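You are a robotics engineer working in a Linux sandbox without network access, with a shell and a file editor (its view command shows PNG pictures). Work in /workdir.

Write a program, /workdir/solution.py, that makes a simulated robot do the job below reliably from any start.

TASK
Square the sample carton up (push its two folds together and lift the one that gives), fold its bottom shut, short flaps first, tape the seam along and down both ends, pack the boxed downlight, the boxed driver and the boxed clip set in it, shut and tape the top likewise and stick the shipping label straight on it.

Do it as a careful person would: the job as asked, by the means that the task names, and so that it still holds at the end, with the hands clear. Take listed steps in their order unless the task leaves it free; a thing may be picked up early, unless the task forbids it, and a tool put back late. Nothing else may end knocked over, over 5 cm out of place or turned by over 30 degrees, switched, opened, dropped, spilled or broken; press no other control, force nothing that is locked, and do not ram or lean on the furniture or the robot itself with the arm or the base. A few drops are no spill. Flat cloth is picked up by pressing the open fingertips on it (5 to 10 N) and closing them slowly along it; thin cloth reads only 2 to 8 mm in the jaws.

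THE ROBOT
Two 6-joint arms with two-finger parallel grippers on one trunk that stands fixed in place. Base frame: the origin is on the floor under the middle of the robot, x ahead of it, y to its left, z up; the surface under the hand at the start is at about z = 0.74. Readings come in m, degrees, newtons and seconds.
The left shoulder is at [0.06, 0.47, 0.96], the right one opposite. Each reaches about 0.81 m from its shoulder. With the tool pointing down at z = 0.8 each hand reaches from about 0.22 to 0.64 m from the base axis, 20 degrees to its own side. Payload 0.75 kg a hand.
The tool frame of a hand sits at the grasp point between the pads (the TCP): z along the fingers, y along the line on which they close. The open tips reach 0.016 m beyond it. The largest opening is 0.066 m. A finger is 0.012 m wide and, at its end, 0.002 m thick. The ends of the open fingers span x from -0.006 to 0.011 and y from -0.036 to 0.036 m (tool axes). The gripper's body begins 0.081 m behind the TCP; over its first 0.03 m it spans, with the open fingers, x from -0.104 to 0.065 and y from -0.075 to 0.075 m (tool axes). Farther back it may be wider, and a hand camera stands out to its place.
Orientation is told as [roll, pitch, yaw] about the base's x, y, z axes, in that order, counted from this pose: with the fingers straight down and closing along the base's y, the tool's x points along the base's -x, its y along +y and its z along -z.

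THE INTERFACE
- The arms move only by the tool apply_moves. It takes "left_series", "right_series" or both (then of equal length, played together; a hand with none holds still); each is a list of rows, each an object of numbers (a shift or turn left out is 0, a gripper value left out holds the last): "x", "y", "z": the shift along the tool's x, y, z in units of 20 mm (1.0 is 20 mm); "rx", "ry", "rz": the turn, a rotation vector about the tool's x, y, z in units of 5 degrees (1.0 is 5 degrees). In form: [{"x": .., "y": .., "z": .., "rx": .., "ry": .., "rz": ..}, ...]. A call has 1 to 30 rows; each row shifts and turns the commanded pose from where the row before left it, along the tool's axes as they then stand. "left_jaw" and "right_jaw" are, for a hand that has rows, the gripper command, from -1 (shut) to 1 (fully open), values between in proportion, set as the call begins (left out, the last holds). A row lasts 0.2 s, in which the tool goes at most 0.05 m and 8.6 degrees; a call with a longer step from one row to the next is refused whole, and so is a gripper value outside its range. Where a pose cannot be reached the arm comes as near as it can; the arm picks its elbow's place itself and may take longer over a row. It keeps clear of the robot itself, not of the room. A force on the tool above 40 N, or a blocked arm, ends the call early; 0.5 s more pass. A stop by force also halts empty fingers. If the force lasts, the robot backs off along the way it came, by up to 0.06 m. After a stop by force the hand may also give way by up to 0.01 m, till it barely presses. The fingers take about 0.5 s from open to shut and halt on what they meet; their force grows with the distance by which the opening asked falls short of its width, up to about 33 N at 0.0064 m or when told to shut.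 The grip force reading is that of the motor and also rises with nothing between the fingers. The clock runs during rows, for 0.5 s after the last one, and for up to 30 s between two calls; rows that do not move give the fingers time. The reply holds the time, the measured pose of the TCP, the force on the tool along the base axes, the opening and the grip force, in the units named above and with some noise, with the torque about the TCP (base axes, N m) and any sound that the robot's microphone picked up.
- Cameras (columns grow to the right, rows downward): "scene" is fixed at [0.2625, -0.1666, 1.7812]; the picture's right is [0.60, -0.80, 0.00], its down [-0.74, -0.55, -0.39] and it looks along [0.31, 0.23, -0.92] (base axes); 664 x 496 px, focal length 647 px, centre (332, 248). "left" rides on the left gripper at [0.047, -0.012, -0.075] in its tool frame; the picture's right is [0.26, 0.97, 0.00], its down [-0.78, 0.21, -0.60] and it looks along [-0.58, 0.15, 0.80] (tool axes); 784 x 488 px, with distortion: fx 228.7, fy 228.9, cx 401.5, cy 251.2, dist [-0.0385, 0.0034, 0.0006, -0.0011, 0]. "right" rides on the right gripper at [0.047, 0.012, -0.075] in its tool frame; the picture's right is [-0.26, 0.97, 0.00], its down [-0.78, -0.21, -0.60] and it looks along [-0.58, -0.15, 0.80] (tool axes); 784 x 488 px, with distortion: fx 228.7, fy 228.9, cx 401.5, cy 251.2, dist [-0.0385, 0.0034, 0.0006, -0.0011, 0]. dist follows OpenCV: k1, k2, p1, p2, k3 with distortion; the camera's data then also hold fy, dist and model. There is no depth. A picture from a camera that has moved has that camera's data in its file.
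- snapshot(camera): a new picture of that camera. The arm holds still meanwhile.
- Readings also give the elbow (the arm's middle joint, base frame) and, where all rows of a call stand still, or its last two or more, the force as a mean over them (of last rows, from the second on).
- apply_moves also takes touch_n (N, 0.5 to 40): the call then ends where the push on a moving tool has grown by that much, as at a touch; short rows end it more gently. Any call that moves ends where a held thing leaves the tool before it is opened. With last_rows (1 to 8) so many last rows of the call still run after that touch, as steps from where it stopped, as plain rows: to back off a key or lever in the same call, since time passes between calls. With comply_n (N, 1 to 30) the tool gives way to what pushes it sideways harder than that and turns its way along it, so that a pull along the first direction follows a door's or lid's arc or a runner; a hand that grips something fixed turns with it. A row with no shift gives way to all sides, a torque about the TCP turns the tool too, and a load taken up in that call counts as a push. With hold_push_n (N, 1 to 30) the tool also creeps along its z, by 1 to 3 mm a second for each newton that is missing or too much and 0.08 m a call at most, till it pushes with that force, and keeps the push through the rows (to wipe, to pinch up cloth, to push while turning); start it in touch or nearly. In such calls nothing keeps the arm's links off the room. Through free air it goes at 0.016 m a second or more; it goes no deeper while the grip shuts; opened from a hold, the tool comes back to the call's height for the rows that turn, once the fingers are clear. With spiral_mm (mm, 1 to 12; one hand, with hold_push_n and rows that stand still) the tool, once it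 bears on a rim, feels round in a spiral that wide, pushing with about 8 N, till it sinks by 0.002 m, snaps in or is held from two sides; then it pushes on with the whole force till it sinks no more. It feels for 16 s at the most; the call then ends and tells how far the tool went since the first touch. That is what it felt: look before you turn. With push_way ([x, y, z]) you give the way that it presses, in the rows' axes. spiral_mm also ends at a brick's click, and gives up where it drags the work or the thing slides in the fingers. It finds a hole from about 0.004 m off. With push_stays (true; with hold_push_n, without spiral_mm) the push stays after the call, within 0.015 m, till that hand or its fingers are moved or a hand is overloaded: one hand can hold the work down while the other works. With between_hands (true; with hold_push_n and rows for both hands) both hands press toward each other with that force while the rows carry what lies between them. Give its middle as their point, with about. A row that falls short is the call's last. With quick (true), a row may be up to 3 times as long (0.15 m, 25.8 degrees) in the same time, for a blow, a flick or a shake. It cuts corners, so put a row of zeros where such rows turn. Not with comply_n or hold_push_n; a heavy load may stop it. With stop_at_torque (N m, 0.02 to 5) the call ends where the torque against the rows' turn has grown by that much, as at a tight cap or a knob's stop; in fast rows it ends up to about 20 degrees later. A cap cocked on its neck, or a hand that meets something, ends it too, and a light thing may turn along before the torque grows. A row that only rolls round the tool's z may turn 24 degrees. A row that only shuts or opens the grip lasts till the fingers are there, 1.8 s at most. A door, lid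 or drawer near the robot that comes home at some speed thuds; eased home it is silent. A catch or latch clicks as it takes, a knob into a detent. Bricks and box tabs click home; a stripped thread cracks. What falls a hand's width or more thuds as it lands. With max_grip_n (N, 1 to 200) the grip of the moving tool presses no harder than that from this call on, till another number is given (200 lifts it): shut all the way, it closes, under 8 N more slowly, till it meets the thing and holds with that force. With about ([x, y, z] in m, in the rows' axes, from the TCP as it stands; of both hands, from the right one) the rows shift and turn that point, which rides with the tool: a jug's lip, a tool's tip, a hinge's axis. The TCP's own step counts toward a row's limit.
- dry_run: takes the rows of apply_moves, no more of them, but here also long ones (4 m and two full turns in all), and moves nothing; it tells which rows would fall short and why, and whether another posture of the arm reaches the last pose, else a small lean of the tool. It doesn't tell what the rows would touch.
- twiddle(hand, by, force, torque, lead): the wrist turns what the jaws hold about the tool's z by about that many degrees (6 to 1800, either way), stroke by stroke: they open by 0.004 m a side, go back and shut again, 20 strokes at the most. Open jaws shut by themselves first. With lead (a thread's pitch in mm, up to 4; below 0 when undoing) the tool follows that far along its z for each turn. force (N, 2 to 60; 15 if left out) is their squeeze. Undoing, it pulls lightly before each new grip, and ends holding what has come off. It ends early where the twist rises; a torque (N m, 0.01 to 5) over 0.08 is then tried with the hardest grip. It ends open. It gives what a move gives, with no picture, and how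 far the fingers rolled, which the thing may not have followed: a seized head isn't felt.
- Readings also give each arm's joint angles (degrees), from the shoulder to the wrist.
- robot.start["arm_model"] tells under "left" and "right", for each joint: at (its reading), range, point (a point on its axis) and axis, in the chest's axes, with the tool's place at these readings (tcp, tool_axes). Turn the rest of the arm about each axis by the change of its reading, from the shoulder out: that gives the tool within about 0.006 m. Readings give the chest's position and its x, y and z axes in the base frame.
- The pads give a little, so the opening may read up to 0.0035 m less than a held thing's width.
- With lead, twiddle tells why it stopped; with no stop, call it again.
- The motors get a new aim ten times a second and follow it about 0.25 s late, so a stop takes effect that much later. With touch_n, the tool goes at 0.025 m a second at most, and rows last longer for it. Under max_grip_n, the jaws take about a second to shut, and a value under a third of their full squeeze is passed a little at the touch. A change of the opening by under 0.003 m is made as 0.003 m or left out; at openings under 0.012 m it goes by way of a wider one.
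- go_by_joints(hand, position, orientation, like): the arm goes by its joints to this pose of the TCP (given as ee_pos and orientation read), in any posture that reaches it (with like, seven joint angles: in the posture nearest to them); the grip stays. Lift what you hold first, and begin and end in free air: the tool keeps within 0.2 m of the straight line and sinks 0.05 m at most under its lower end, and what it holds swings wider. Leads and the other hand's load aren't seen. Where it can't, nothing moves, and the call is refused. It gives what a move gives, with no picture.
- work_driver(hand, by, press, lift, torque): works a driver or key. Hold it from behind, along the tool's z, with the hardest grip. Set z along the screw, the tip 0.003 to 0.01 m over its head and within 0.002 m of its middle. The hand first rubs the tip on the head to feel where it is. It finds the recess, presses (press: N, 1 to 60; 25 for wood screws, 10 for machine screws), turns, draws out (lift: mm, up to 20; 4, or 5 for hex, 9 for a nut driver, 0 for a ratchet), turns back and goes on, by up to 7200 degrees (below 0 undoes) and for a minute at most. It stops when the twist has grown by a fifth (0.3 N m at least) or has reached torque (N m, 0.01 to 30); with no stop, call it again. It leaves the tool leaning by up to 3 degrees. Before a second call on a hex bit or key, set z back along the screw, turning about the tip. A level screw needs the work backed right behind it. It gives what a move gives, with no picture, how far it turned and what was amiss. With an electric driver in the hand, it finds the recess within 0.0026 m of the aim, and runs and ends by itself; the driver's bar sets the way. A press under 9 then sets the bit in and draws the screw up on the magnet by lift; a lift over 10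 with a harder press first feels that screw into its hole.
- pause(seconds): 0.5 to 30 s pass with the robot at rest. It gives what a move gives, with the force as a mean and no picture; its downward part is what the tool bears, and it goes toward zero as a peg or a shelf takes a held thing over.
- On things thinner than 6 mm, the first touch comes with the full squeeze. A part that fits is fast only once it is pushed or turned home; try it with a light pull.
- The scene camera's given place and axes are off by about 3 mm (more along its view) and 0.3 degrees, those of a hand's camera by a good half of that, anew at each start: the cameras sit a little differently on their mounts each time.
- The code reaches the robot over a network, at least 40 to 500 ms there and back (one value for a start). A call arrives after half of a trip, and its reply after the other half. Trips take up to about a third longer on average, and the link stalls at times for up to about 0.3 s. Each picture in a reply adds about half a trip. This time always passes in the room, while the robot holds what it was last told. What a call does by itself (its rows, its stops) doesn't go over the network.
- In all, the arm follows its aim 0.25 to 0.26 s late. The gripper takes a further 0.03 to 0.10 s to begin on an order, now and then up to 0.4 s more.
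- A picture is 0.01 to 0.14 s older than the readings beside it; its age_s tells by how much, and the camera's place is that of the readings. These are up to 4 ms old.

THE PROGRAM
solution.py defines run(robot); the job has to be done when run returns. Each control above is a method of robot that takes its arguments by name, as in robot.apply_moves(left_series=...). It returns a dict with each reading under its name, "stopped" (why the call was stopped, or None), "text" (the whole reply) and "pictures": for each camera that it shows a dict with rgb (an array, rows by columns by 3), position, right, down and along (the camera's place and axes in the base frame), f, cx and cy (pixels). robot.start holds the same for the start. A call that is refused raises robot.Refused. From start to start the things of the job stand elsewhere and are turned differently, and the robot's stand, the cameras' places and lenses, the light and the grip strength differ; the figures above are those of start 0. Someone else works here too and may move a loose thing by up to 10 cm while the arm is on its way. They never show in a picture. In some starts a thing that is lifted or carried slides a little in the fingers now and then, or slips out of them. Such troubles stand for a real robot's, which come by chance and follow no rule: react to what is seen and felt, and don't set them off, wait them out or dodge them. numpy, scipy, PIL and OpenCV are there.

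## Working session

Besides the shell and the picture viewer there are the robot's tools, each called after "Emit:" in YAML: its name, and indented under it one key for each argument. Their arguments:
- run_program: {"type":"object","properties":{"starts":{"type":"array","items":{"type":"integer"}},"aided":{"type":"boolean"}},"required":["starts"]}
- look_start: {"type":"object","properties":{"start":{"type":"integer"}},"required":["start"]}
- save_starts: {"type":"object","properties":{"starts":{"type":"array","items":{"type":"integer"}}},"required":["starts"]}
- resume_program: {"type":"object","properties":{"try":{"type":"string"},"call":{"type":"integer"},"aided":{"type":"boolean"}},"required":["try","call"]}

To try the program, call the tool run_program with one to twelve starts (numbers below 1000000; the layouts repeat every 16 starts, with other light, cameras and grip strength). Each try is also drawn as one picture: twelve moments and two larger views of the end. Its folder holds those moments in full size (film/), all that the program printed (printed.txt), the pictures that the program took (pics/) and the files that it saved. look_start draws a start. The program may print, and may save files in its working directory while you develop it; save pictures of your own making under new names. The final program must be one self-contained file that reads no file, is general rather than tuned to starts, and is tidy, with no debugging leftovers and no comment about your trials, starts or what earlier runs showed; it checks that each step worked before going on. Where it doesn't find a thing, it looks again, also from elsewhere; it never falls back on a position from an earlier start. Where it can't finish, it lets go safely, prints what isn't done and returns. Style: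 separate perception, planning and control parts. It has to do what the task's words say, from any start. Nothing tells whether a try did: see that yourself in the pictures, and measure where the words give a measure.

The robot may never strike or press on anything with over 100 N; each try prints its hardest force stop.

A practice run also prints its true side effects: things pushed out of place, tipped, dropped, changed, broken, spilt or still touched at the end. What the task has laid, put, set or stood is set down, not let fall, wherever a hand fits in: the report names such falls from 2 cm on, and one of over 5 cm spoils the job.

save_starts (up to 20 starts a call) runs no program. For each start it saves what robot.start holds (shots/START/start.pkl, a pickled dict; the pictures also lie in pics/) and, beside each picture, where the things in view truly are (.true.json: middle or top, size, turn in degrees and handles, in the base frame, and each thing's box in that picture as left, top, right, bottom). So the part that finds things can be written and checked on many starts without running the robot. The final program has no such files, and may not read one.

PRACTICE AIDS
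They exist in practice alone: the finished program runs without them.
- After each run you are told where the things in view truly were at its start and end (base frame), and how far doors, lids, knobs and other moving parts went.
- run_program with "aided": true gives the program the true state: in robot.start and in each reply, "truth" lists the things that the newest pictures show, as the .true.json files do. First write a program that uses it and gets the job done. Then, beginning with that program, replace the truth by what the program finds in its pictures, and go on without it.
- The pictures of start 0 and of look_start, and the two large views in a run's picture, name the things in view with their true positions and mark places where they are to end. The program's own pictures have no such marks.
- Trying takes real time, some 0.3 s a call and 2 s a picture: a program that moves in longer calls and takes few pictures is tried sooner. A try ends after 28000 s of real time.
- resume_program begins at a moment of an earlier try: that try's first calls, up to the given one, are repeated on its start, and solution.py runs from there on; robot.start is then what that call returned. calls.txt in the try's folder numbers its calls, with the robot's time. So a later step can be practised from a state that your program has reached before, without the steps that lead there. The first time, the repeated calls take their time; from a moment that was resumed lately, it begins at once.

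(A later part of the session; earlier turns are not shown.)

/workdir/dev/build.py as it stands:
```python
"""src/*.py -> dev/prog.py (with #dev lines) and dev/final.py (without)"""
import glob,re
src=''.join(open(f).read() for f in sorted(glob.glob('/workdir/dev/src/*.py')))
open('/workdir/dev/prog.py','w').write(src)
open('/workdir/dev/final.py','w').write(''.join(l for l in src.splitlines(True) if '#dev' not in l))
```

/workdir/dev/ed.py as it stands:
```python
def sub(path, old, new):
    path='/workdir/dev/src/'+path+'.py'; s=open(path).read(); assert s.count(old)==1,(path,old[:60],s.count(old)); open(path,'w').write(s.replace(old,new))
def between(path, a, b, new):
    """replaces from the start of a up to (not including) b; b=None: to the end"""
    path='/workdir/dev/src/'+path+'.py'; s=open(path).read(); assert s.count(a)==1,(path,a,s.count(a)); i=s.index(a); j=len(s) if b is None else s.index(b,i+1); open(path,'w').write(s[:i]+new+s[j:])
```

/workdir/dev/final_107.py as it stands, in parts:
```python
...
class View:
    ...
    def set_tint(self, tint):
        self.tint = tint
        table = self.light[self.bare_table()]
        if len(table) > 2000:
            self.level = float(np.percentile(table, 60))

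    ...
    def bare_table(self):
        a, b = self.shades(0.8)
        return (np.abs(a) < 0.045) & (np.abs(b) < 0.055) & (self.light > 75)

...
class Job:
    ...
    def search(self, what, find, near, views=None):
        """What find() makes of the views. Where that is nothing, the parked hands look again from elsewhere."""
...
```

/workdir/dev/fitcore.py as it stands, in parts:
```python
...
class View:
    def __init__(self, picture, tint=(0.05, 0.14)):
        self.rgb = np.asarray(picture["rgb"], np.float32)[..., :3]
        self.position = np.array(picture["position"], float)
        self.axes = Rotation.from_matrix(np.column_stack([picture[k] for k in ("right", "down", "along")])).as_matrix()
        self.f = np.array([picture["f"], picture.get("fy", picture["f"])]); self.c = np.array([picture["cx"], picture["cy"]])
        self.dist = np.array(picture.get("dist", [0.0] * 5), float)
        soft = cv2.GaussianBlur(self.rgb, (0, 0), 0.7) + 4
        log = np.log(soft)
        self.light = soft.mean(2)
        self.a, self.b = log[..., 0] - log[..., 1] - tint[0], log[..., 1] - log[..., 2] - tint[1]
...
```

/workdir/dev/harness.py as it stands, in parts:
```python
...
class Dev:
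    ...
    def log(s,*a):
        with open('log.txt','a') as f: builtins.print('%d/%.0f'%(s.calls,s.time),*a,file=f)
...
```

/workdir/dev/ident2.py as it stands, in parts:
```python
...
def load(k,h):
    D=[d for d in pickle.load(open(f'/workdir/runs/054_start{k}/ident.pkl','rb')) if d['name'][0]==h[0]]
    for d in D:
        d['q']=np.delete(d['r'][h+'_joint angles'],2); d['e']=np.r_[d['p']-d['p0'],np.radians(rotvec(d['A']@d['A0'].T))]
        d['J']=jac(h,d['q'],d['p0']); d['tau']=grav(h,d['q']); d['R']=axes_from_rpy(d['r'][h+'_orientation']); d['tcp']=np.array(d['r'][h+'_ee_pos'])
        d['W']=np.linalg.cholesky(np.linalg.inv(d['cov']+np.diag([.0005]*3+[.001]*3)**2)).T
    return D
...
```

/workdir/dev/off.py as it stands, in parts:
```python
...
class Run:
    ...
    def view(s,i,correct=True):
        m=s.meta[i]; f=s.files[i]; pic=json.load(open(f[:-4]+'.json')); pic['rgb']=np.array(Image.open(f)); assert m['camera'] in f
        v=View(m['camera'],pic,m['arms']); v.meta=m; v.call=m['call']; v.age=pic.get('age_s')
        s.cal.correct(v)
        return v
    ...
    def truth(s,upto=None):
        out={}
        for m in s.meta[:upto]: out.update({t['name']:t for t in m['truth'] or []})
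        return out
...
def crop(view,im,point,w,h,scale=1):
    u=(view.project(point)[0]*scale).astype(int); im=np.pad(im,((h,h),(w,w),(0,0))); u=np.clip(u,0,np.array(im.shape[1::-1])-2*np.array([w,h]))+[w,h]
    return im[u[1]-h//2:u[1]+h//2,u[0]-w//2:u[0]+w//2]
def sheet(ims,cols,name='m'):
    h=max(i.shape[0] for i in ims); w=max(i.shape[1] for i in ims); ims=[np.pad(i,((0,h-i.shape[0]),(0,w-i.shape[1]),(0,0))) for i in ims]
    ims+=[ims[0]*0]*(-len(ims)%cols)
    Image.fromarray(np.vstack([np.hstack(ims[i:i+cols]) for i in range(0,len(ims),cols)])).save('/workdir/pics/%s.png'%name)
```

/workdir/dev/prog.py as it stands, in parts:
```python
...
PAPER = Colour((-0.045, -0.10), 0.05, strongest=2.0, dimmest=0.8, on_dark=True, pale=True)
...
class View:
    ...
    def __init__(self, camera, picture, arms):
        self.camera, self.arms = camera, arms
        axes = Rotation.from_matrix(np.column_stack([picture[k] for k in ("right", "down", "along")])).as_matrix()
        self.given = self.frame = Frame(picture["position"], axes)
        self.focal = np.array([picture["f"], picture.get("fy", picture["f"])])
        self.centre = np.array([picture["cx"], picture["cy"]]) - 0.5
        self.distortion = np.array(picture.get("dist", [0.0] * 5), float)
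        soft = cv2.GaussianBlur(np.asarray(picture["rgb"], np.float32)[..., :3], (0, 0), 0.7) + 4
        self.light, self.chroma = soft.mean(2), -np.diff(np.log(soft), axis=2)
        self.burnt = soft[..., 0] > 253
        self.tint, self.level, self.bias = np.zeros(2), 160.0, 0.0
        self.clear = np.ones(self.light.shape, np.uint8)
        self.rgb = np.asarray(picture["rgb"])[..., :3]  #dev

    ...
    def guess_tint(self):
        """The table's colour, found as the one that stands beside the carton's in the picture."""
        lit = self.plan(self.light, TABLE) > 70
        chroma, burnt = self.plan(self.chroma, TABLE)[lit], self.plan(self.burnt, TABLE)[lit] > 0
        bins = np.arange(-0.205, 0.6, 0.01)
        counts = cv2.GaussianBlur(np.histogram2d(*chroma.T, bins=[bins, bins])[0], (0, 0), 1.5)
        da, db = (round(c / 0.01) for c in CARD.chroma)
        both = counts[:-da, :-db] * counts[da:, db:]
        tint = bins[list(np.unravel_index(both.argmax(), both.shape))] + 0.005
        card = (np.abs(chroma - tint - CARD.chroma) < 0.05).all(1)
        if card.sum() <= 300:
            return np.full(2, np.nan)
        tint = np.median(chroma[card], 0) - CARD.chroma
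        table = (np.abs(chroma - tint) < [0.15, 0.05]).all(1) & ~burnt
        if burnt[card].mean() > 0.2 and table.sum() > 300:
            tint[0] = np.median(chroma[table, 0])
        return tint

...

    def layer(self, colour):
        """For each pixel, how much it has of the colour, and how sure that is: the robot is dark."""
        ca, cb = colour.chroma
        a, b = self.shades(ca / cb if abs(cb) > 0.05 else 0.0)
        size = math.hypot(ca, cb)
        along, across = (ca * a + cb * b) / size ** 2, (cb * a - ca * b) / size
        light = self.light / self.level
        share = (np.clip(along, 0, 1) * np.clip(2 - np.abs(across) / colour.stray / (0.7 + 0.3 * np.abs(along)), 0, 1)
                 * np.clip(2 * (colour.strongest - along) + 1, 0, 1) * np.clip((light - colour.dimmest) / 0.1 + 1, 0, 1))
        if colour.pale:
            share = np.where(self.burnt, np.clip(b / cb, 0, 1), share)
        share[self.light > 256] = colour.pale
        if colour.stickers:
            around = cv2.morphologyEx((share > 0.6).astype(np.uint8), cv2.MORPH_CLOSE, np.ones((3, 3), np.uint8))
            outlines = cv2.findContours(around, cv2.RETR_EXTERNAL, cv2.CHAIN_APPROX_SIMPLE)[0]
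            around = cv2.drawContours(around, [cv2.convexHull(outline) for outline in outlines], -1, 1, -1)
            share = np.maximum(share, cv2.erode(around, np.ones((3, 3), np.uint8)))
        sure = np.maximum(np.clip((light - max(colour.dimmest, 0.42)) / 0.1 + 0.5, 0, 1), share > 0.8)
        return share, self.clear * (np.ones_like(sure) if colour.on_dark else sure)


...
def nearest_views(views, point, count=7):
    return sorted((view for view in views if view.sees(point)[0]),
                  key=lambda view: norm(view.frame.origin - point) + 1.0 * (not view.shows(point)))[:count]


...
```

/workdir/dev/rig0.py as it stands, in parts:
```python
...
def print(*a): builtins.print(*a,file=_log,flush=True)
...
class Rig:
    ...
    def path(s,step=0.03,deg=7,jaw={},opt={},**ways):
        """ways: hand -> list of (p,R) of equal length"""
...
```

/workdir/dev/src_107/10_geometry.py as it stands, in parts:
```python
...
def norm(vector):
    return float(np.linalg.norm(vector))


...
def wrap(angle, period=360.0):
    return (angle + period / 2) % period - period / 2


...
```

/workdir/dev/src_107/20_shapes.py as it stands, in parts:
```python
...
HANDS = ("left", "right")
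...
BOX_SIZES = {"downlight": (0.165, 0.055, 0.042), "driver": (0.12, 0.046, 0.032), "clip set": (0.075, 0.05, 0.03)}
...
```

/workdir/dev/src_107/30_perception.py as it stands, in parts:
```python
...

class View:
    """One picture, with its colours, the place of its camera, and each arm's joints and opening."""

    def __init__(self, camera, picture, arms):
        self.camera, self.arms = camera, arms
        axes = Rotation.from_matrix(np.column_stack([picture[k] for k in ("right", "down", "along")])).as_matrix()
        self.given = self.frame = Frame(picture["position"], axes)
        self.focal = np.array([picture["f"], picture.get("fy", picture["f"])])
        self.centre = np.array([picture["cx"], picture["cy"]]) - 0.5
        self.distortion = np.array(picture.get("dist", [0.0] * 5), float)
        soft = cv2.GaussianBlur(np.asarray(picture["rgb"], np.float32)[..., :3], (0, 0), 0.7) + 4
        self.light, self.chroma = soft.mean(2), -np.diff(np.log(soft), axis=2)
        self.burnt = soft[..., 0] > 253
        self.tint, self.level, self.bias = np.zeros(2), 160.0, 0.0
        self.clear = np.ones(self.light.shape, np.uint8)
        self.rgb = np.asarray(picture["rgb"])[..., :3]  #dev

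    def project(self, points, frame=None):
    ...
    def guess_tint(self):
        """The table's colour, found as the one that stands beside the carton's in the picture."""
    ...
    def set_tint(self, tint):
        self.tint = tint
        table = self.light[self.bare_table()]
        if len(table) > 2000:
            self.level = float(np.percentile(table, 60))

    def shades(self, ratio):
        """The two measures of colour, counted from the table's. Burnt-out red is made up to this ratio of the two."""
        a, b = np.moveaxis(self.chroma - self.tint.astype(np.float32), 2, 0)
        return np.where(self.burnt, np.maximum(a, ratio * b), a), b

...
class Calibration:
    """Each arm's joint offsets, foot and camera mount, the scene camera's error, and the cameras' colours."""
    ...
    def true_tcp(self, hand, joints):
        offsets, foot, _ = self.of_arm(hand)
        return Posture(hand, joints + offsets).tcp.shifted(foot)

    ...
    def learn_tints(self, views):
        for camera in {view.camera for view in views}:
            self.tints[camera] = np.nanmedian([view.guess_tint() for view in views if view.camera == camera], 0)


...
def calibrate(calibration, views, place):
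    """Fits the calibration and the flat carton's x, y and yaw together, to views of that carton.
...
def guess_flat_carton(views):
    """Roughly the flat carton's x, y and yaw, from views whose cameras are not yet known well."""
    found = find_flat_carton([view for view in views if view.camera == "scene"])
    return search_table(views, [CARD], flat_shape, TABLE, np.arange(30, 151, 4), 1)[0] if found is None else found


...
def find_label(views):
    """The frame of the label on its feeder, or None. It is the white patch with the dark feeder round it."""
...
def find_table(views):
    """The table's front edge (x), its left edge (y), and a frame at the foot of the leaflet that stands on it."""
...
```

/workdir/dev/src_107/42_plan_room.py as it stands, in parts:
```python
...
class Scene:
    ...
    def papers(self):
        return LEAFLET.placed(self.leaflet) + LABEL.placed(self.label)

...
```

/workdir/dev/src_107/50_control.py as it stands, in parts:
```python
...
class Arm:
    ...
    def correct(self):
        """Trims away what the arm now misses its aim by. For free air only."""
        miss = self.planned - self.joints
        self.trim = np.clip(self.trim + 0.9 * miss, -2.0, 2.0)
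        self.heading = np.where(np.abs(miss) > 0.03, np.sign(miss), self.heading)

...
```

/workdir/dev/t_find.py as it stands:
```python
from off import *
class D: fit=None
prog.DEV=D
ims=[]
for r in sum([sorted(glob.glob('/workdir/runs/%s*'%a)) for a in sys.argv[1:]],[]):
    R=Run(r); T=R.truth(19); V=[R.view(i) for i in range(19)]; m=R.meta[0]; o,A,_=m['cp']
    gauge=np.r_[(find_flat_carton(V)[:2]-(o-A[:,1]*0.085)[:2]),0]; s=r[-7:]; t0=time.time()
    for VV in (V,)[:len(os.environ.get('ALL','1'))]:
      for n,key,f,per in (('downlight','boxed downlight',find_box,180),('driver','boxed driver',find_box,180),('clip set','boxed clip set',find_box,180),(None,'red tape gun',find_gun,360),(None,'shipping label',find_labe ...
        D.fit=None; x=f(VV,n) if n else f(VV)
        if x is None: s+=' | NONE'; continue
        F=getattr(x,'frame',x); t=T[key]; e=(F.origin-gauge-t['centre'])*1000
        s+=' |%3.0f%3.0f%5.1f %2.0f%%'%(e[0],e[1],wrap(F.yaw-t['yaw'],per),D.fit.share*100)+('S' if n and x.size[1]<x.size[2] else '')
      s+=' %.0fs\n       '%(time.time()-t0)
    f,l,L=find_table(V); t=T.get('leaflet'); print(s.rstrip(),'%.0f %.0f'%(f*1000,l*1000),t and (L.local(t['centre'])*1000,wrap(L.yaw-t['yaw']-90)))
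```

```bash
cd /workdir; ./py - <<'EOF'
from off import *
d='/workdir/runs/107_start237/pics/'
fs=['006_scene','084_right']+[os.path.basename(f)[:-4] for f in sorted(glob.glob(d+'08[5-9]_*.png')+glob.glob(d+'09*.png'))][:4]
print(fs)
ims=[]
for f in fs:
    pic=json.load(open(d+f+'.json')); pic['rgb']=np.array(Image.open(d+f+'.png'))
    v=View(f.split('_')[1],pic,{})
    im=cv2.resize(v.rgb,None,fx=3,fy=3,interpolation=cv2.INTER_CUBIC)
    ims.append(crop(v,im,np.array([0.723,-0.276,0.815]),400,360,3))
    u=v.project(np.array([0.723,-0.276,0.815]))[0].astype(int)
sheet(ims,3)
EOF
```

```text
['006_scene', '084_right', '087_right', '091_right', '095_right', '098_right']
```

View /workdir/pics/m.png

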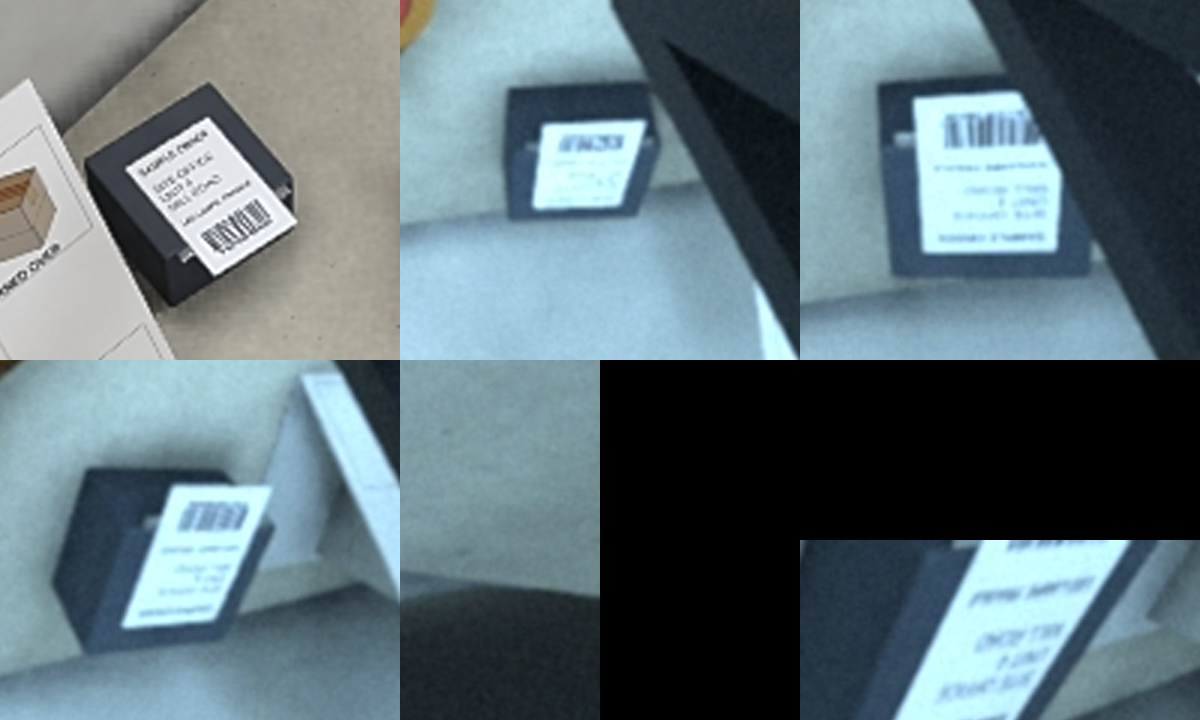

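```bash
cd /workdir; cat > solution.py <<'EOF'
import sys; sys.path.insert(0,'/workdir/dev')
import harness
def run(robot): harness.run(robot,tries=1,steps=1)
EOF
./py - <<'EOF'
from off import *
d='/workdir/runs/107_start237/pics/'
for f in ['006_scene','084_right','087_right','091_right','011_left']:
    pic=json.load(open(d+f+'.json')); pic['rgb']=np.array(Image.open(d+f+'.png'))
    v=View(f.split('_')[1],pic,{}); t=v.guess_tint(); print(f,'tint',t*100)
    u=v.project(np.array([0.723,-0.276,0.815]))[0].astype(int)
    P=v.rgb[max(0,u[1]-25):u[1]+25,max(0,u[0]-25):u[0]+25].reshape(-1,3).astype(float)
    if len(P):
        b=P[P.mean(1)>np.percentile(P.mean(1),85)].mean(0); print('   label rgb',b,'chroma-tint',(-np.diff(np.log(b+4))-t)*100)
EOF
```

```text
006_scene tint [2.7 8.1]
   label rgb [237.1 240.3 244.9] chroma-tint [ -4. -10.]
084_right tint [-21.3  -5.4]
   label rgb [217.3 254.8 254.9] chroma-tint [5.6 5.4]
087_right tint [-21.1  -5.4]
   label rgb [212.6 254.9 254.9] chroma-tint [3.3 5.4]
091_right tint [-21.4  -5.6]
   label rgb [210.6 255.  255. ] chroma-tint [2.6 5.5]
011_left tint [4.3 9.3]
   label rgb [221.  214.6 210.5] chroma-tint [-1.4 -7.3]
```

Emit:
run_program:
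  starts: [237]
  aided: true

```text
start 237: the program ran to its end; ended at 150 s after 99 calls; force stops 0; side effects: none; picture: runs/108_start237/film.png
truly, at the start (base frame, m): sample carton middle [0.35, -0.073, 0.742], turned -103.0 degrees; boxed downlight middle [0.545, 0.239, 0.761], turned 69.0 degrees; sample carton inside top [0.306, -0.063, 0.828], turned -103.0 degrees; boxed driver middle [0.356, 0.312, 0.756], turned 36.0 degrees; boxed clip set middle [0.263, 0.189, 0.755], turned -166.0 degrees; shipping label middle [0.723, -0.276, 0.815], turned -102.0 degrees; sample carton left wall middle [0.357, -0.039, 0.749], turned to 2.0 degrees (shut 90.0, open 0.0); sample carton front bottom flap middle [0.258, -0.052, 0.742], turned to 0.0 degrees (shut 90.0, open 0.0); sample carton left bottom flap middle [0.27, -0.019, 0.749], turned to 0.0 degrees (shut 90.0, open 0.0); sample carton back wall middle [0.312, -0.239, 0.752], turned to 178.0 degrees (shut 90.0, open 0.0); sample carton left top flap middle [0.445, -0.059, 0.749], turned to 0.0 degrees (shut 90.0, open 0.0); sample carton front top flap middle [0.441, -0.094, 0.742], turned to 0.0 degrees (shut 90.0, open 0.0); sample carton back bottom flap middle [0.22, -0.218, 0.752], turned to 0.0 degrees (shut 90.0, open 0.0); sample carton back top flap middle [0.403, -0.259, 0.752], turned to 0.0 degrees (shut 90.0, open 0.0); red tape gun middle [0.482, -0.422, 0.769], turned 10.0 degrees
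truly, at the end (base frame, m): boxed downlight middle [0.545, 0.239, 0.761], turned 69.0 degrees; sample carton inside top [0.306, -0.063, 0.828], turned -103.0 degrees; boxed driver middle [0.356, 0.312, 0.756], turned 36.0 degrees; boxed clip set middle [0.263, 0.189, 0.755], turned -166.0 degrees; shipping label middle [0.723, -0.276, 0.815], turned -102.0 degrees; red tape gun middle [0.482, -0.422, 0.769], turned 10.0 degrees
truly, parts that move: sample carton left wall turns from 90 (shut) to 0 (open) degrees: 2 at the start, 2 to 2 on the way, 2 at the end; sample carton front bottom flap turns from 90 (shut) to 0 (open) degrees: 0 at the start, 0 to 0 on the way, 0 at the end; sample carton left bottom flap turns from 90 (shut) to 0 (open) degrees: 0 at the start, 0 to 0 on the way, 0 at the end; sample carton back wall turns from 90 (shut) to 0 (open) degrees: 178 at the start, 178 to 178 on the way, 178 at the end; sample carton left top flap turns from 90 (shut) to 0 (open) degrees: 0 at the start, 0 to 0 on the way, 0 at the end; sample carton front top flap turns from 90 (shut) to 0 (open) degrees: 0 at the start, 0 to 0 on the way, 0 at the end; sample carton back bottom flap turns from 90 (shut) to 0 (open) degrees: 0 at the start, 0 to 0 on the way, 0 at the end; sample carton back top flap turns from 90 (shut) to 0 (open) degrees: 0 at the start, 0 to 0 on the way, 0 at the end
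Trouble: the label is not to be seen
```

Emit:
save_starts:
  starts: [300,301,302,303,304,305,306,307,308,309,310,311,312,313,314,315,316,317,318,319]

```text
shots/300: start.pkl, pics/000_scene.true.json, pics/000_right.true.json, pics/000_left.true.json
shots/301: start.pkl, pics/000_scene.true.json, pics/000_right.true.json, pics/000_left.true.json
shots/302: start.pkl, pics/000_scene.true.json, pics/000_right.true.json, pics/000_left.true.json
shots/303: start.pkl, pics/000_scene.true.json, pics/000_right.true.json, pics/000_left.true.json
shots/304: start.pkl, pics/000_scene.true.json, pics/000_right.true.json, pics/000_left.true.json
shots/305: start.pkl, pics/000_scene.true.json, pics/000_right.true.json, pics/000_left.true.json
shots/306: start.pkl, pics/000_scene.true.json, pics/000_right.true.json, pics/000_left.true.json
shots/307: start.pkl, pics/000_scene.true.json, pics/000_right.true.json, pics/000_left.true.json
shots/308: start.pkl, pics/000_scene.true.json, pics/000_right.true.json, pics/000_left.true.json
shots/309: start.pkl, pics/000_scene.true.json, pics/000_right.true.json, pics/000_left.true.json
shots/310: start.pkl, pics/000_scene.true.json, pics/000_right.true.json, pics/000_left.true.json
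shots/311: start.pkl, pics/000_scene.true.json, pics/000_right.true.json, pics/000_left.true.json
shots/312: start.pkl, pics/000_scene.true.json, pics/000_right.true.json, pics/000_left.true.json
shots/313: start.pkl, pics/000_scene.true.json, pics/000_right.true.json, pics/000_left.true.json
shots/314: start.pkl, pics/000_scene.true.json, pics/000_right.true.json, pics/000_left.true.json
shots/315: start.pkl, pics/000_scene.true.json, pics/000_right.true.json, pics/000_left.true.json
shots/316: start.pkl, pics/000_scene.true.json, pics/000_right.true.json, pics/000_left.true.json
shots/317: start.pkl, pics/000_scene.true.json, pics/000_right.true.json, pics/000_left.true.json
shots/318: start.pkl, pics/000_scene.true.json, pics/000_right.true.json, pics/000_left.true.json
shots/319: start.pkl, pics/000_scene.true.json, pics/000_right.true.json, pics/000_left.true.json
```

```bash
cd /workdir; cp dev/final_107.py solution.py; cat > dev/casts.py <<'EOF'
"""survey of the cameras' casts and exposures over all first pictures"""
from off import *
import re
try: got=pickle.load(open('/workdir/dev/casts.pkl','rb'))
except Exception: got={}
dirs={}
for d in sorted(glob.glob('/workdir/runs/*_start*'))+glob.glob('/workdir/shots/*'):
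    m=re.search(r'(\d+)$',d)
    if m and os.path.exists(d+'/pics/000_left.png') and (int(m[1]) not in dirs or 'shots' in d): dirs[int(m[1])]=d
for s,d in dirs.items():
    for cam in ('scene','left','right'):
        if (s,cam) in got: continue
        f=d+'/pics/000_'+cam
        pic=json.load(open(f+'.json')); pic['rgb']=np.array(Image.open(f+'.png'))
        if 'shots' in d: pic=pickle.load(open(d+'/start.pkl','rb'))['pictures'][cam]
        v=View(cam,pic,{}); t=v.guess_tint()
        if np.isnan(t).any(): got[s,cam]=None; continue
        v.set_tint(t); m=v.bare_table(); rgb=np.percentile(v.rgb[m],60,axis=0) if m.sum()>500 else np.full(3,np.nan)
        got[s,cam]=(t,v.level,rgb)
pickle.dump(got,open('/workdir/dev/casts.pkl','wb'))
if __name__=='__main__':
    for cam in ('scene','left','right'):
        K=[k for k in got if k[1]==cam and got[k]]; T=np.array([got[k][0] for k in K])*100; R=np.array([got[k][2] for k in K])
        print(cam,len(K),'none',[k[0] for k in got if k[1]==cam and not got[k]])
        for n,x in (('a',T[:,0]),('b',T[:,1]),('R',R[:,0]),('G',R[:,1]),('B',R[:,2])):
            o=np.argsort(np.nan_to_num(x,nan=np.nanmedian(x)))
            print('  ',n,np.nanpercentile(x,[5,50,95]).round(),'low',[(K[i][0],int(x[i])) for i in o[:4]],'high',[(K[i][0],int(x[i])) for i in o[::-1][:5]])
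EOF
./py dev/casts.py
```

```text
scene 112 none []
   a [ 3.  7. 12.] low [(235, 0), (11, 0), (225, 1), (241, 2)] high [(22, 18), (304, 12), (222, 12), (215, 12), (314, 11)]
   b [10. 14. 19.] low [(237, 8), (225, 9), (301, 9), (235, 9)] high [(221, 25), (22, 22), (51, 19), (54, 19), (217, 18)]
   R [156. 172. 194.] low [(26, 132), (210, 145), (218, 151), (240, 154)] high [(28, 232), (308, 218), (43, 210), (40, 200), (29, 197)]
   G [146. 160. 182.] low [(26, 123), (210, 141), (240, 144), (222, 144)] high [(28, 218), (308, 198), (43, 198), (29, 185), (40, 185)]
   B [124. 141. 161.] low [(26, 104), (22, 118), (217, 121), (314, 121)] high [(28, 194), (43, 174), (308, 170), (29, 167), (40, 165)]
left 111 none [44]
   a [ 1.  6. 10.] low [(14, -10), (0, -1), (222, 0), (19, 0)] high [(46, 26), (38, 13), (51, 12), (223, 11), (233, 11)]
   b [11. 14. 19.] low [(14, -6), (210, 8), (101, 9), (237, 9)] high [(46, 26), (51, 20), (221, 20), (54, 19), (38, 19)]
   R [160. 182. 215.] low [(14, 97), (50, 135), (307, 144), (48, 156)] high [(46, 255), (309, 224), (23, 222), (316, 218), (208, 217)]
   G [151. 170. 198.] low [(14, 112), (50, 123), (307, 145), (226, 149)] high [(46, 243), (309, 215), (23, 210), (316, 206), (230, 199)]
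   B [132. 149. 171.] low [(50, 107), (14, 121), (51, 125), (228, 126)] high [(46, 188), (309, 187), (23, 183), (316, 181), (52, 178)]
right 112 none []
   a [ 2.  6. 10.] low [(237, -21), (215, 0), (8, 1), (222, 1)] high [(315, 12), (223, 11), (221, 10), (37, 10), (101, 9)]
   b [10. 14. 17.] low [(237, -5), (23, 7), (317, 8), (3, 9)] high [(221, 19), (315, 17), (227, 17), (230, 17), (223, 17)]
   R [155. 182. 211.] low [(222, 142), (101, 146), (8, 150), (3, 151)] high [(16, 222), (23, 221), (52, 219), (19, 216), (36, 215)]
   G [148. 174. 199.] low [(101, 132), (222, 140), (26, 144), (306, 145)] high [(23, 211), (16, 209), (36, 205), (237, 204), (14, 201)]
   B [131. 152. 176.] low [(101, 114), (221, 123), (26, 124), (222, 126)] high [(237, 218), (23, 200), (16, 189), (36, 184), (14, 180)]
```

```bash
cd /workdir; cat > /tmp/e.py <<'EOF'
from ed import *
sub('30_perception', '''        soft = cv2.GaussianBlur(np.asarray(picture["rgb"], np.float32)[..., :3], (0, 0), 0.7) + 4
        self.light, self.chroma = soft.mean(2), -np.diff(np.log(soft), axis=2)
        self.burnt = soft[..., 0] > 253
''', '''        rgb = np.asarray(picture["rgb"], np.float32)[..., :3]
        self.soft = cv2.GaussianBlur(rgb, (0, 0), 0.7) + 4
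        self.light, self.chroma = self.soft.mean(2), -np.diff(np.log(self.soft), axis=2)
        self.burnt, self.clipped = self.soft[..., 0] > 253, cv2.dilate(rgb, np.ones((3, 3), np.uint8)) > 253
''')
sub('30_perception', "bins = np.arange(-0.205, 0.6, 0.01)", "bins = np.arange(-0.505, 0.9, 0.01)")
sub('30_perception', '''    def layer(self, colour):
''', '''    def glare(self):
        """How surely each pixel is white with its green or blue clipped: its other colours then outshine the table."""
        table = np.exp([self.tint[0], 0, -self.tint[1]], dtype=np.float32)
        shine = np.where(self.clipped, np.inf, self.soft / (self.level * table / table.mean())).min(2)
        return self.clipped[..., 1:].any(2) * np.clip((shine - 1.05) / 0.15, 0, 1)

    def layer(self, colour):
''')
sub('30_perception', '''            share = np.where(self.burnt, np.clip(b / cb, 0, 1), share)
''', '''            share = np.maximum(np.where(self.burnt, np.clip(b / cb, 0, 1), share), self.glare())
''')
EOF
cp dev/prog.py dev/prog_107.py; ./py /tmp/e.py; python3 dev/build.py; ./py dev/t_find.py 108_start237 106_start220 106_start221; cat runs/108_start237/log.txt | cut -c1-250; ./py - <<'EOF'
from off import *
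R=Run('108_start237'); V=[R.view(i) for i in range(len(R.meta))]; ims=[]
p=np.array([0.723,-0.276,0.815])
for v in nearest_views(V,p,4):
    for im in (v.rgb, np.repeat((v.layer(PAPER)[0]*255).astype('u1')[...,None],3,2)):
        ims.append(crop(v,cv2.resize(im,None,fx=2,fy=2,interpolation=cv2.INTER_NEAREST),p,300,260,2))
sheet(ims,4)
EOF
```

```text
65/95 cal [ 332.1 -156.9   77.3] [100  96 100 100  98  97 100  98 100  99 100 100 100  93 100  88  98 100 100  98  96 100] [-0.7 -0.1  0.   2.5 -0.2  2.9] [ 0.5  0.4 -0.6 -2.2  0.2 -2.6]
65/95 C flat est [ 332 -157  746] yaw 77.3 th 2 up [0 0 0 0] | true [ 331 -156  747] yaw 77.2 top [ 98 -22   0] th=2
65/95 ELSEWHERE label right 
82/124 ELSEWHERE label left 
99/150 TROUBLE Trouble the label is not to be seen learn_arms:2507 search:2413
99/150     
99/150 EXC prog.Trouble: the label is not to be seen
99/150 END real 76 s cpu 11 sTraceback (most recent call last):
  File "/workdir/dev/t_find.py", line 10, in <module>
    D.fit=None; x=f(VV,n) if n else f(VV)
                  ~^^^^^^
TypeError: find_box() missing 1 required positional argument: 'papers'
```

View /workdir/pics/m.png

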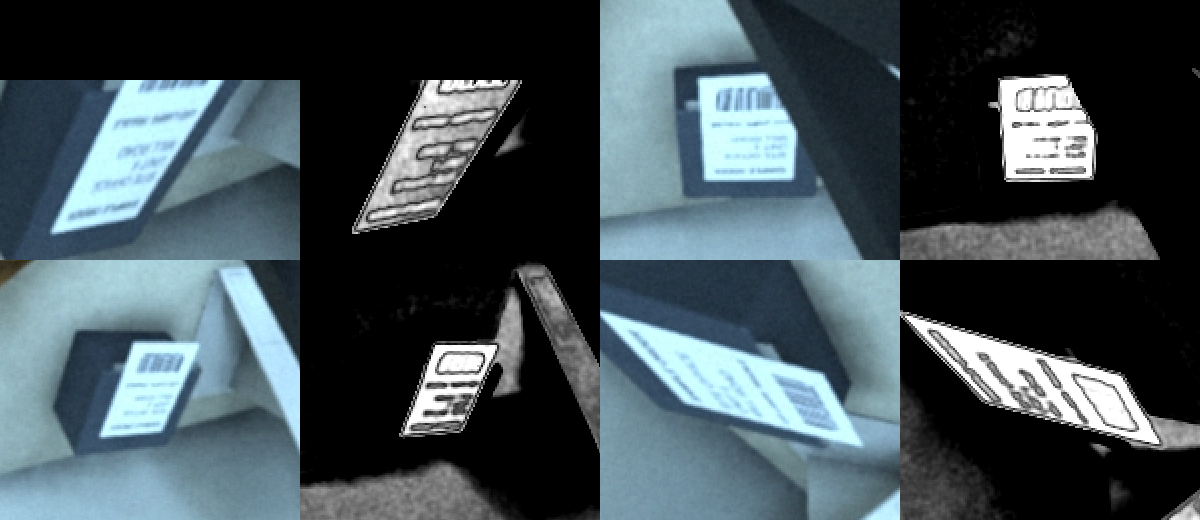

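```bash
cd /workdir; cp dev/src_107/30_perception.py dev/src/30_perception.py; cat > /tmp/e.py <<'EOF'
from ed import *
sub('30_perception', '''class View:
''', '''def chroma_of(rgb):
    return -np.diff(np.log(cv2.GaussianBlur(rgb, (0, 0), 0.7) + 4), axis=2)


class View:
''')
sub('30_perception', '''        soft = cv2.GaussianBlur(np.asarray(picture["rgb"], np.float32)[..., :3], (0, 0), 0.7) + 4
        self.light, self.chroma = soft.mean(2), -np.diff(np.log(soft), axis=2)
        self.burnt = soft[..., 0] > 253
''', '''        self.rgb = np.asarray(picture["rgb"], np.float32)[..., :3]
        soft = cv2.GaussianBlur(self.rgb, (0, 0), 0.7) + 4
        self.light, self.chroma, self.burnt = soft.mean(2), chroma_of(self.rgb), soft[..., 0] > 253
''')
sub('30_perception', '''        self.rgb = np.asarray(picture["rgb"])[..., :3]  #dev
''', '')
sub('30_perception', "bins = np.arange(-0.205, 0.6, 0.01)", "bins = np.arange(-0.505, 0.9, 0.01)")
sub('30_perception', '''        self.tint = tint
        table = ''', '''        self.tint, self.chroma = tint, chroma_of(self.unclipped(*tint + PAPER.chroma))
        table = ''')
sub('30_perception', '''    def shades(self, ratio):
''', '''    def unclipped(self, a, b):
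        """The picture with burnt-out green and blue raised to what a thing of this chroma would have there."""
        white, clipped = np.exp([a, 0, -b], dtype=np.float32), self.rgb > 249
        full = white * np.where(clipped, 255 / white.min(), self.rgb / white).min(2, keepdims=True)
        return np.where(clipped & [False, True, True], np.fmax(self.rgb, full), self.rgb)

    def shades(self, ratio):
''')
EOF
./py /tmp/e.py; python3 dev/build.py; ./py - <<'EOF'
from off import *
R=Run('108_start237'); V=[R.view(i) for i in range(len(R.meta))]; ims=[]
p=np.array([0.723,-0.276,0.815])
for v in nearest_views(V,p,4):
    for im in (v.rgb.astype('u1'), np.repeat((v.layer(PAPER)[0]*255).astype('u1')[...,None],3,2)):
        ims.append(crop(v,cv2.resize(im,None,fx=2,fy=2,interpolation=cv2.INTER_NEAREST),p,300,260,2))
sheet(ims,4)
class D: fit=None
prog.DEV=D
for VV in (V[:22],V):
    f=find_label(VV); print(f and (f.origin*1000,f.yaw,D.fit.matched,D.fit.expected))
t=time.time(); V[5].set_tint(V[5].tint); print(time.time()-t)
EOF
```

```text
(array([ 720.6, -279. ,  815. ]), -12.719163133825255, 111, 145)
(array([ 723.4, -280.1,  815. ]), -12.675536012875654, 143, 164)
0.03581404685974121
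```

View /workdir/pics/m.png

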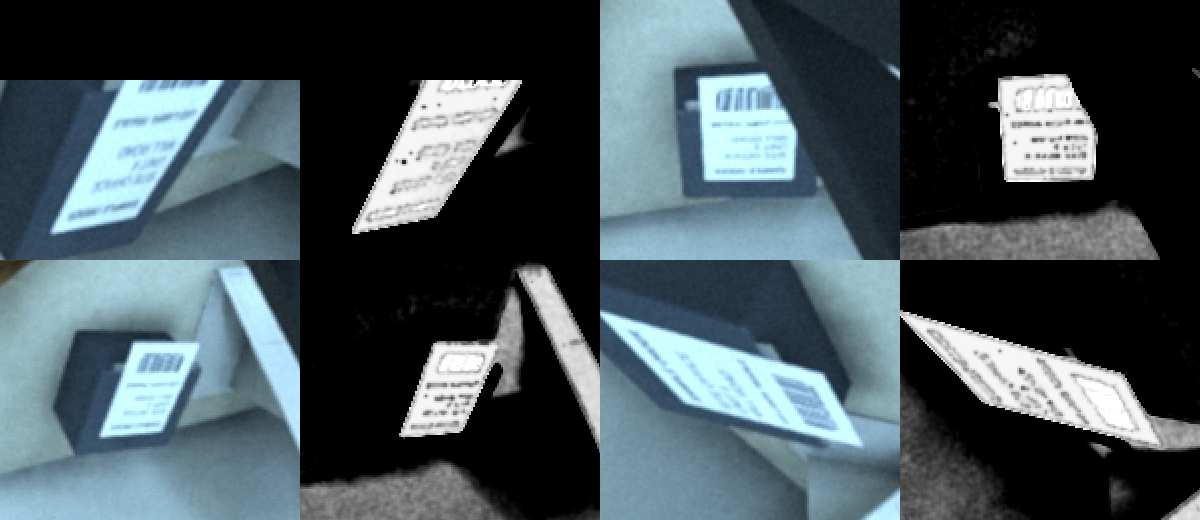

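```bash
cd /workdir; cat > dev/recast.py <<'EOF'
"""artificial colour casts and exposures for pictures"""
import numpy as np
def recast(rgb,gain,warm,green=0.0,tint=(0.06,0.14)):
    x=np.asarray(rgb,np.float32)[...,:3]; white=np.exp([tint[0]-0.045,0,-(tint[1]-0.10)]); c=x>252
    full=white*np.where(c,265/white.min(),x/white).min(2,keepdims=True); x=np.where(c,np.maximum(x,full),x)
    g=np.exp([warm,green,-0.75*warm]); return np.clip(np.rint(x*gain*g),0,255).astype('u1')
EOF
cat > dev/t_cast.py <<'EOF'
from off import *
from recast import recast
class D:
    fit=None
prog.DEV=D
runs=sorted(glob.glob('/workdir/runs/106_start*')); part=int(sys.argv[1]); configs=eval(sys.argv[2])
for k,(cam,cast) in enumerate(configs):
    if k%2!=part: continue
    R=Run(runs[k%len(runs)]); T=R.truth(22); V=[]
    for i in range(22):
        m=R.meta[i]; f=R.files[i]; pic=json.load(open(f[:-4]+'.json')); pic['rgb']=np.array(Image.open(f))
        if m['camera']==cam: pic['rgb']=recast(pic['rgb'],*cast,tint=R.cal.tints[cam])
        V.append(View(m['camera'],pic,m['arms']))
    s='%s %-5s %-18s'%(R.dir[-3:],cam,cast)
    try:
        cal=Calibration(); [cal.correct(v) for v in V[:4]]; cal.learn_tints(V[:4]); place=guess_flat_carton([cal.correct(v) for v in V[:4]]); [cal.correct(v) for v in V[4:]]
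        place,shares=calibrate(cal,V,place); t=(cal.tints[cam]-R.cal.tints[cam]-[cast[1]-(cast[2:] or [0])[0],0.75*cast[1]+(cast[2:] or [0])[0]])*100
        d=max(norm((cal.true_tcp(h,R.meta[i]['arms'][h][0]).origin-R.cal.true_tcp(h,R.meta[i]['arms'][h][0]).origin)) for h in HANDS for i in range(4,22))
        s+=' L%3d t%3.0f%3.0f sh%3d d%2.0f'%(np.median([v.level for v in V if v.camera==cam]),*t,sorted(shares)[3]*100,d*1000)
        o,A,_=R.meta[0]['cp']; gauge=np.r_[place[:2]-(o-A[:,1]*0.085)[:2],0]
        f,l,L=find_table(V); S=R.job.scene; s+=' tb%3.0f%3.0f%3.0f'%((f-S.front)*1000,(l-S.left)*1000,norm(L.origin-S.leaflet.origin)*1000)
        for n,key,fn,per in ((None,'shipping label',find_label,90),(None,'red tape gun',find_gun,360),*[(n,'boxed '+n,find_box,180) for n in BOX_SIZES]):
            D.fit=None; x=fn(V,n,S.papers()) if n else fn(V)
            if x is None: s+=' |  NONE  '; continue
            F=getattr(x,'frame',x); t=T.get(key)
            s+=' |%2.0f%3.0f %2.0f'%(norm((F.origin-gauge-t['centre'])[:2])*1000,wrap(F.yaw-t['yaw'],per),min(99,D.fit.share*100)) if t else ' |  ?    '
    except Exception as e: s+=' EXC %r'%e
    print(s,flush=True)
EOF
cat > dev/both.sh <<'EOF'
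#!/bin/bash
cd /workdir; export OMP_NUM_THREADS=1 OPENBLAS_NUM_THREADS=1; (./py dev/$1 0 "$2" > /tmp/b0.txt 2>&1 & ./py dev/$1 1 "$2" > /tmp/b1.txt 2>&1; wait); cat /tmp/b0.txt /tmp/b1.txt | sort -k2
EOF
chmod +x dev/both.sh; time dev/both.sh t_cast.py "[(c,k) for k in ((1,0),(1.15,-0.3),(1.3,-0.3),(0.7,-0.3),(1.15,0.25),(1.35,0.2),(0.7,0.3),(0.45,0),(1.45,0),(1.15,0,0.12),(1.15,0,-0.12)) for c in ('scene','left','right')]"
```

```text
Still running in the background as job /tmp/bash_jobs.1000/04600d57ecf5 (pid 25956).
```

```bash
cat /tmp/b0.txt /tmp/b1.txt | sort -k2
```

```text
228 left  (0.45, 0)          L160 t-19-28 sh  0 d11 tb-64  0 56 |  NONE   | 0  0 70 | 4  1 71 | 0 -0 67 |  NONE  
228 left  (0.7, -0.3)        L102 t  1  1 sh 98 d 0 tb  0  0  4 | 1  0 83 | 2  0 90 | 2 -1 98 | 2 -1 95 | 2  0 93
225 left  (0.7, 0.3)         L138 t -1 -2 sh100 d 0 tb  0  0  0 | 4 -1 90 | 4  0 89 | 4 -1 95 | 2 -0 99 | 2 -0 85
218 left  (1, 0)             L171 t  0  0 sh100 d 0 tb  0  0  0 | 3  1 71 | 2  0 87 | 3  0 88 | 1  0 95 | 2  0 92
222 left  (1.15, -0.3)       L190 t  1  1 sh 93 d 0 tb  0  0  0 | 2 -0 92 | 1  0 90 | 2 -0 78 | 0 -0 95 | 1 -0 94
222 left  (1.15, 0, 0.12)    L206 t  0 -0 sh 93 d 0 tb  0  0  0 | 2 -0 92 | 1  0 90 | 2 -1 79 | 0 -0 98 | 1 -0 94
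218 left  (1.15, 0.25)       L202 t -0 -1 sh100 d 0 tb  0  0  0 | 2  2 81 | 2  0 87 | 2 -0 88 | 1  0 96 | 2  0 92
225 left  (1.3, -0.3)        L203 t  1  1 sh100 d 0 tb  0 -4  4 | 4 -1 85 | 4  0 89 | 4 -0 77 | 2  0 95 | 2 -0 85
222 left  (1.35, 0.2)        L226 t  0 -0 sh 93 d 0 tb  0  0  0 | 1 -0 94 | 1  0 89 | 3 -1 75 | 1 -0 98 | 1 -0 97
229 right (0.7, -0.3)        L112 t  1  1 sh 99 d 0 tb  4  0  0 | 2 -0 96 | 1  0 89 | 1  0 98 | 0 -0 91 | 0 -0 94
226 right (0.7, 0.3)         L127 t -1 -2 sh100 d 0 tb  0  0  0 | 1  0 94 | 1  0 88 | 2  0 89 | 1  0 95 | 1 -0 91
220 right (1, 0)             L168 t  0  0 sh 96 d 0 tb  0  0  0 | 2 -0 84 | 1 -0 89 | 2 -0 99 | 1 -0 98 | 1 -3 83
223 right (1.15, -0.3)       L179 t  1  1 sh 99 d 0 tb  0  0  0 | 1  0 90 | 1 -0 85 | 3 -0 85 | 1  0 99 | 1 -0 94
226 right (1.15, 0, -0.12)   L183 t -0  0 sh100 d 0 tb  0  0  0 | 1  0 95 | 1  0 88 | 2  0 89 | 1  0 95 | 1 -0 92
220 right (1.15, 0.25)       L201 t -0 -1 sh 96 d 0 tb  0  0  4 | 2  0 92 | 1 -0 88 | 2 -0 99 | 1 -0 98 | 1 -3 83
226 right (1.3, -0.3)        L195 t  1  1 sh100 d 0 tb  0  0  6 | 1  0 82 | 1  0 88 | 2  0 79 | 1  0 95 | 1 -0 92
223 right (1.35, 0.2)        L213 t -0 -0 sh 98 d 0 tb  0  0  0 | 0  0 87 | 1 -0 87 | 3 -0 95 | 1 -0 99 | 1 -0 94
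220 right (1.45, 0)          L240 t  0  0 sh 96 d 0 tb  0  0  0 | 2 -0 82 | 1 -0 89 | 2 -0 99 | 1 -0 98 | 1 -3 82
227 scene (0.45, 0)          L160 t-19-28 sh 96 d 3 tb  0  0  8 | 3  1 74 | 3  1 85 | 5  0 91 | 3  0 98 | 5  1 95
227 scene (0.7, -0.3)        L112 t  1  1 sh 97 d 0 tb  4  0  0 | 2  0 75 | 2  1 84 | 3  0 93 | 2  0 98 | 3  1 95
224 scene (0.7, 0.3)         L121 t -1 -2 sh100 d 0 tb  4  0  0 | 2  0 92 | 2  1 86 | 3 -0 98 | 2  1 99 | 1  0 95
217 scene (1, 0)             L145 t  0  0 sh100 d 0 tb  0  0  0 | 2  0 76 | 1  0 86 | 3  1 91 | 2 -0 88 | 2  1 89
221 scene (1.15, -0.3)       L186 t  1  1 sh 98 d 0 tb  0  0  0 | 3  0 92 | 1  0 95 | 2 -0 93 | 1  0 78 | 1 -0 89
224 scene (1.15, 0, -0.12)   L177 t -0  0 sh100 d 0 tb  4  0  0 | 2  0 92 | 2  1 86 | 3 -0 98 | 2  1 99 | 1  0 95
217 scene (1.15, 0.25)       L176 t -0 -1 sh100 d 0 tb  0  0  0 | 2  0 76 | 1  0 86 | 3  1 91 | 2 -0 88 | 2  1 89
224 scene (1.3, -0.3)        L201 t  1  1 sh100 d 0 tb  0  0  0 | 2  0 92 | 2  1 86 | 3 -0 98 | 2  1 99 | 1  0 95
221 scene (1.35, 0.2)        L245 t-33-20 sh 96 d 1 tb  0  0  0 | 3  0 91 | 1  0 95 | 2 -0 93 | 1  0 78 | 1 -0 89
217 scene (1.45, 0)          L209 t  0  0 sh100 d 0 tb  0  0  0 | 2  0 76 | 1  0 86 | 3  1 91 | 2 -0 88 | 2  1 89
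```

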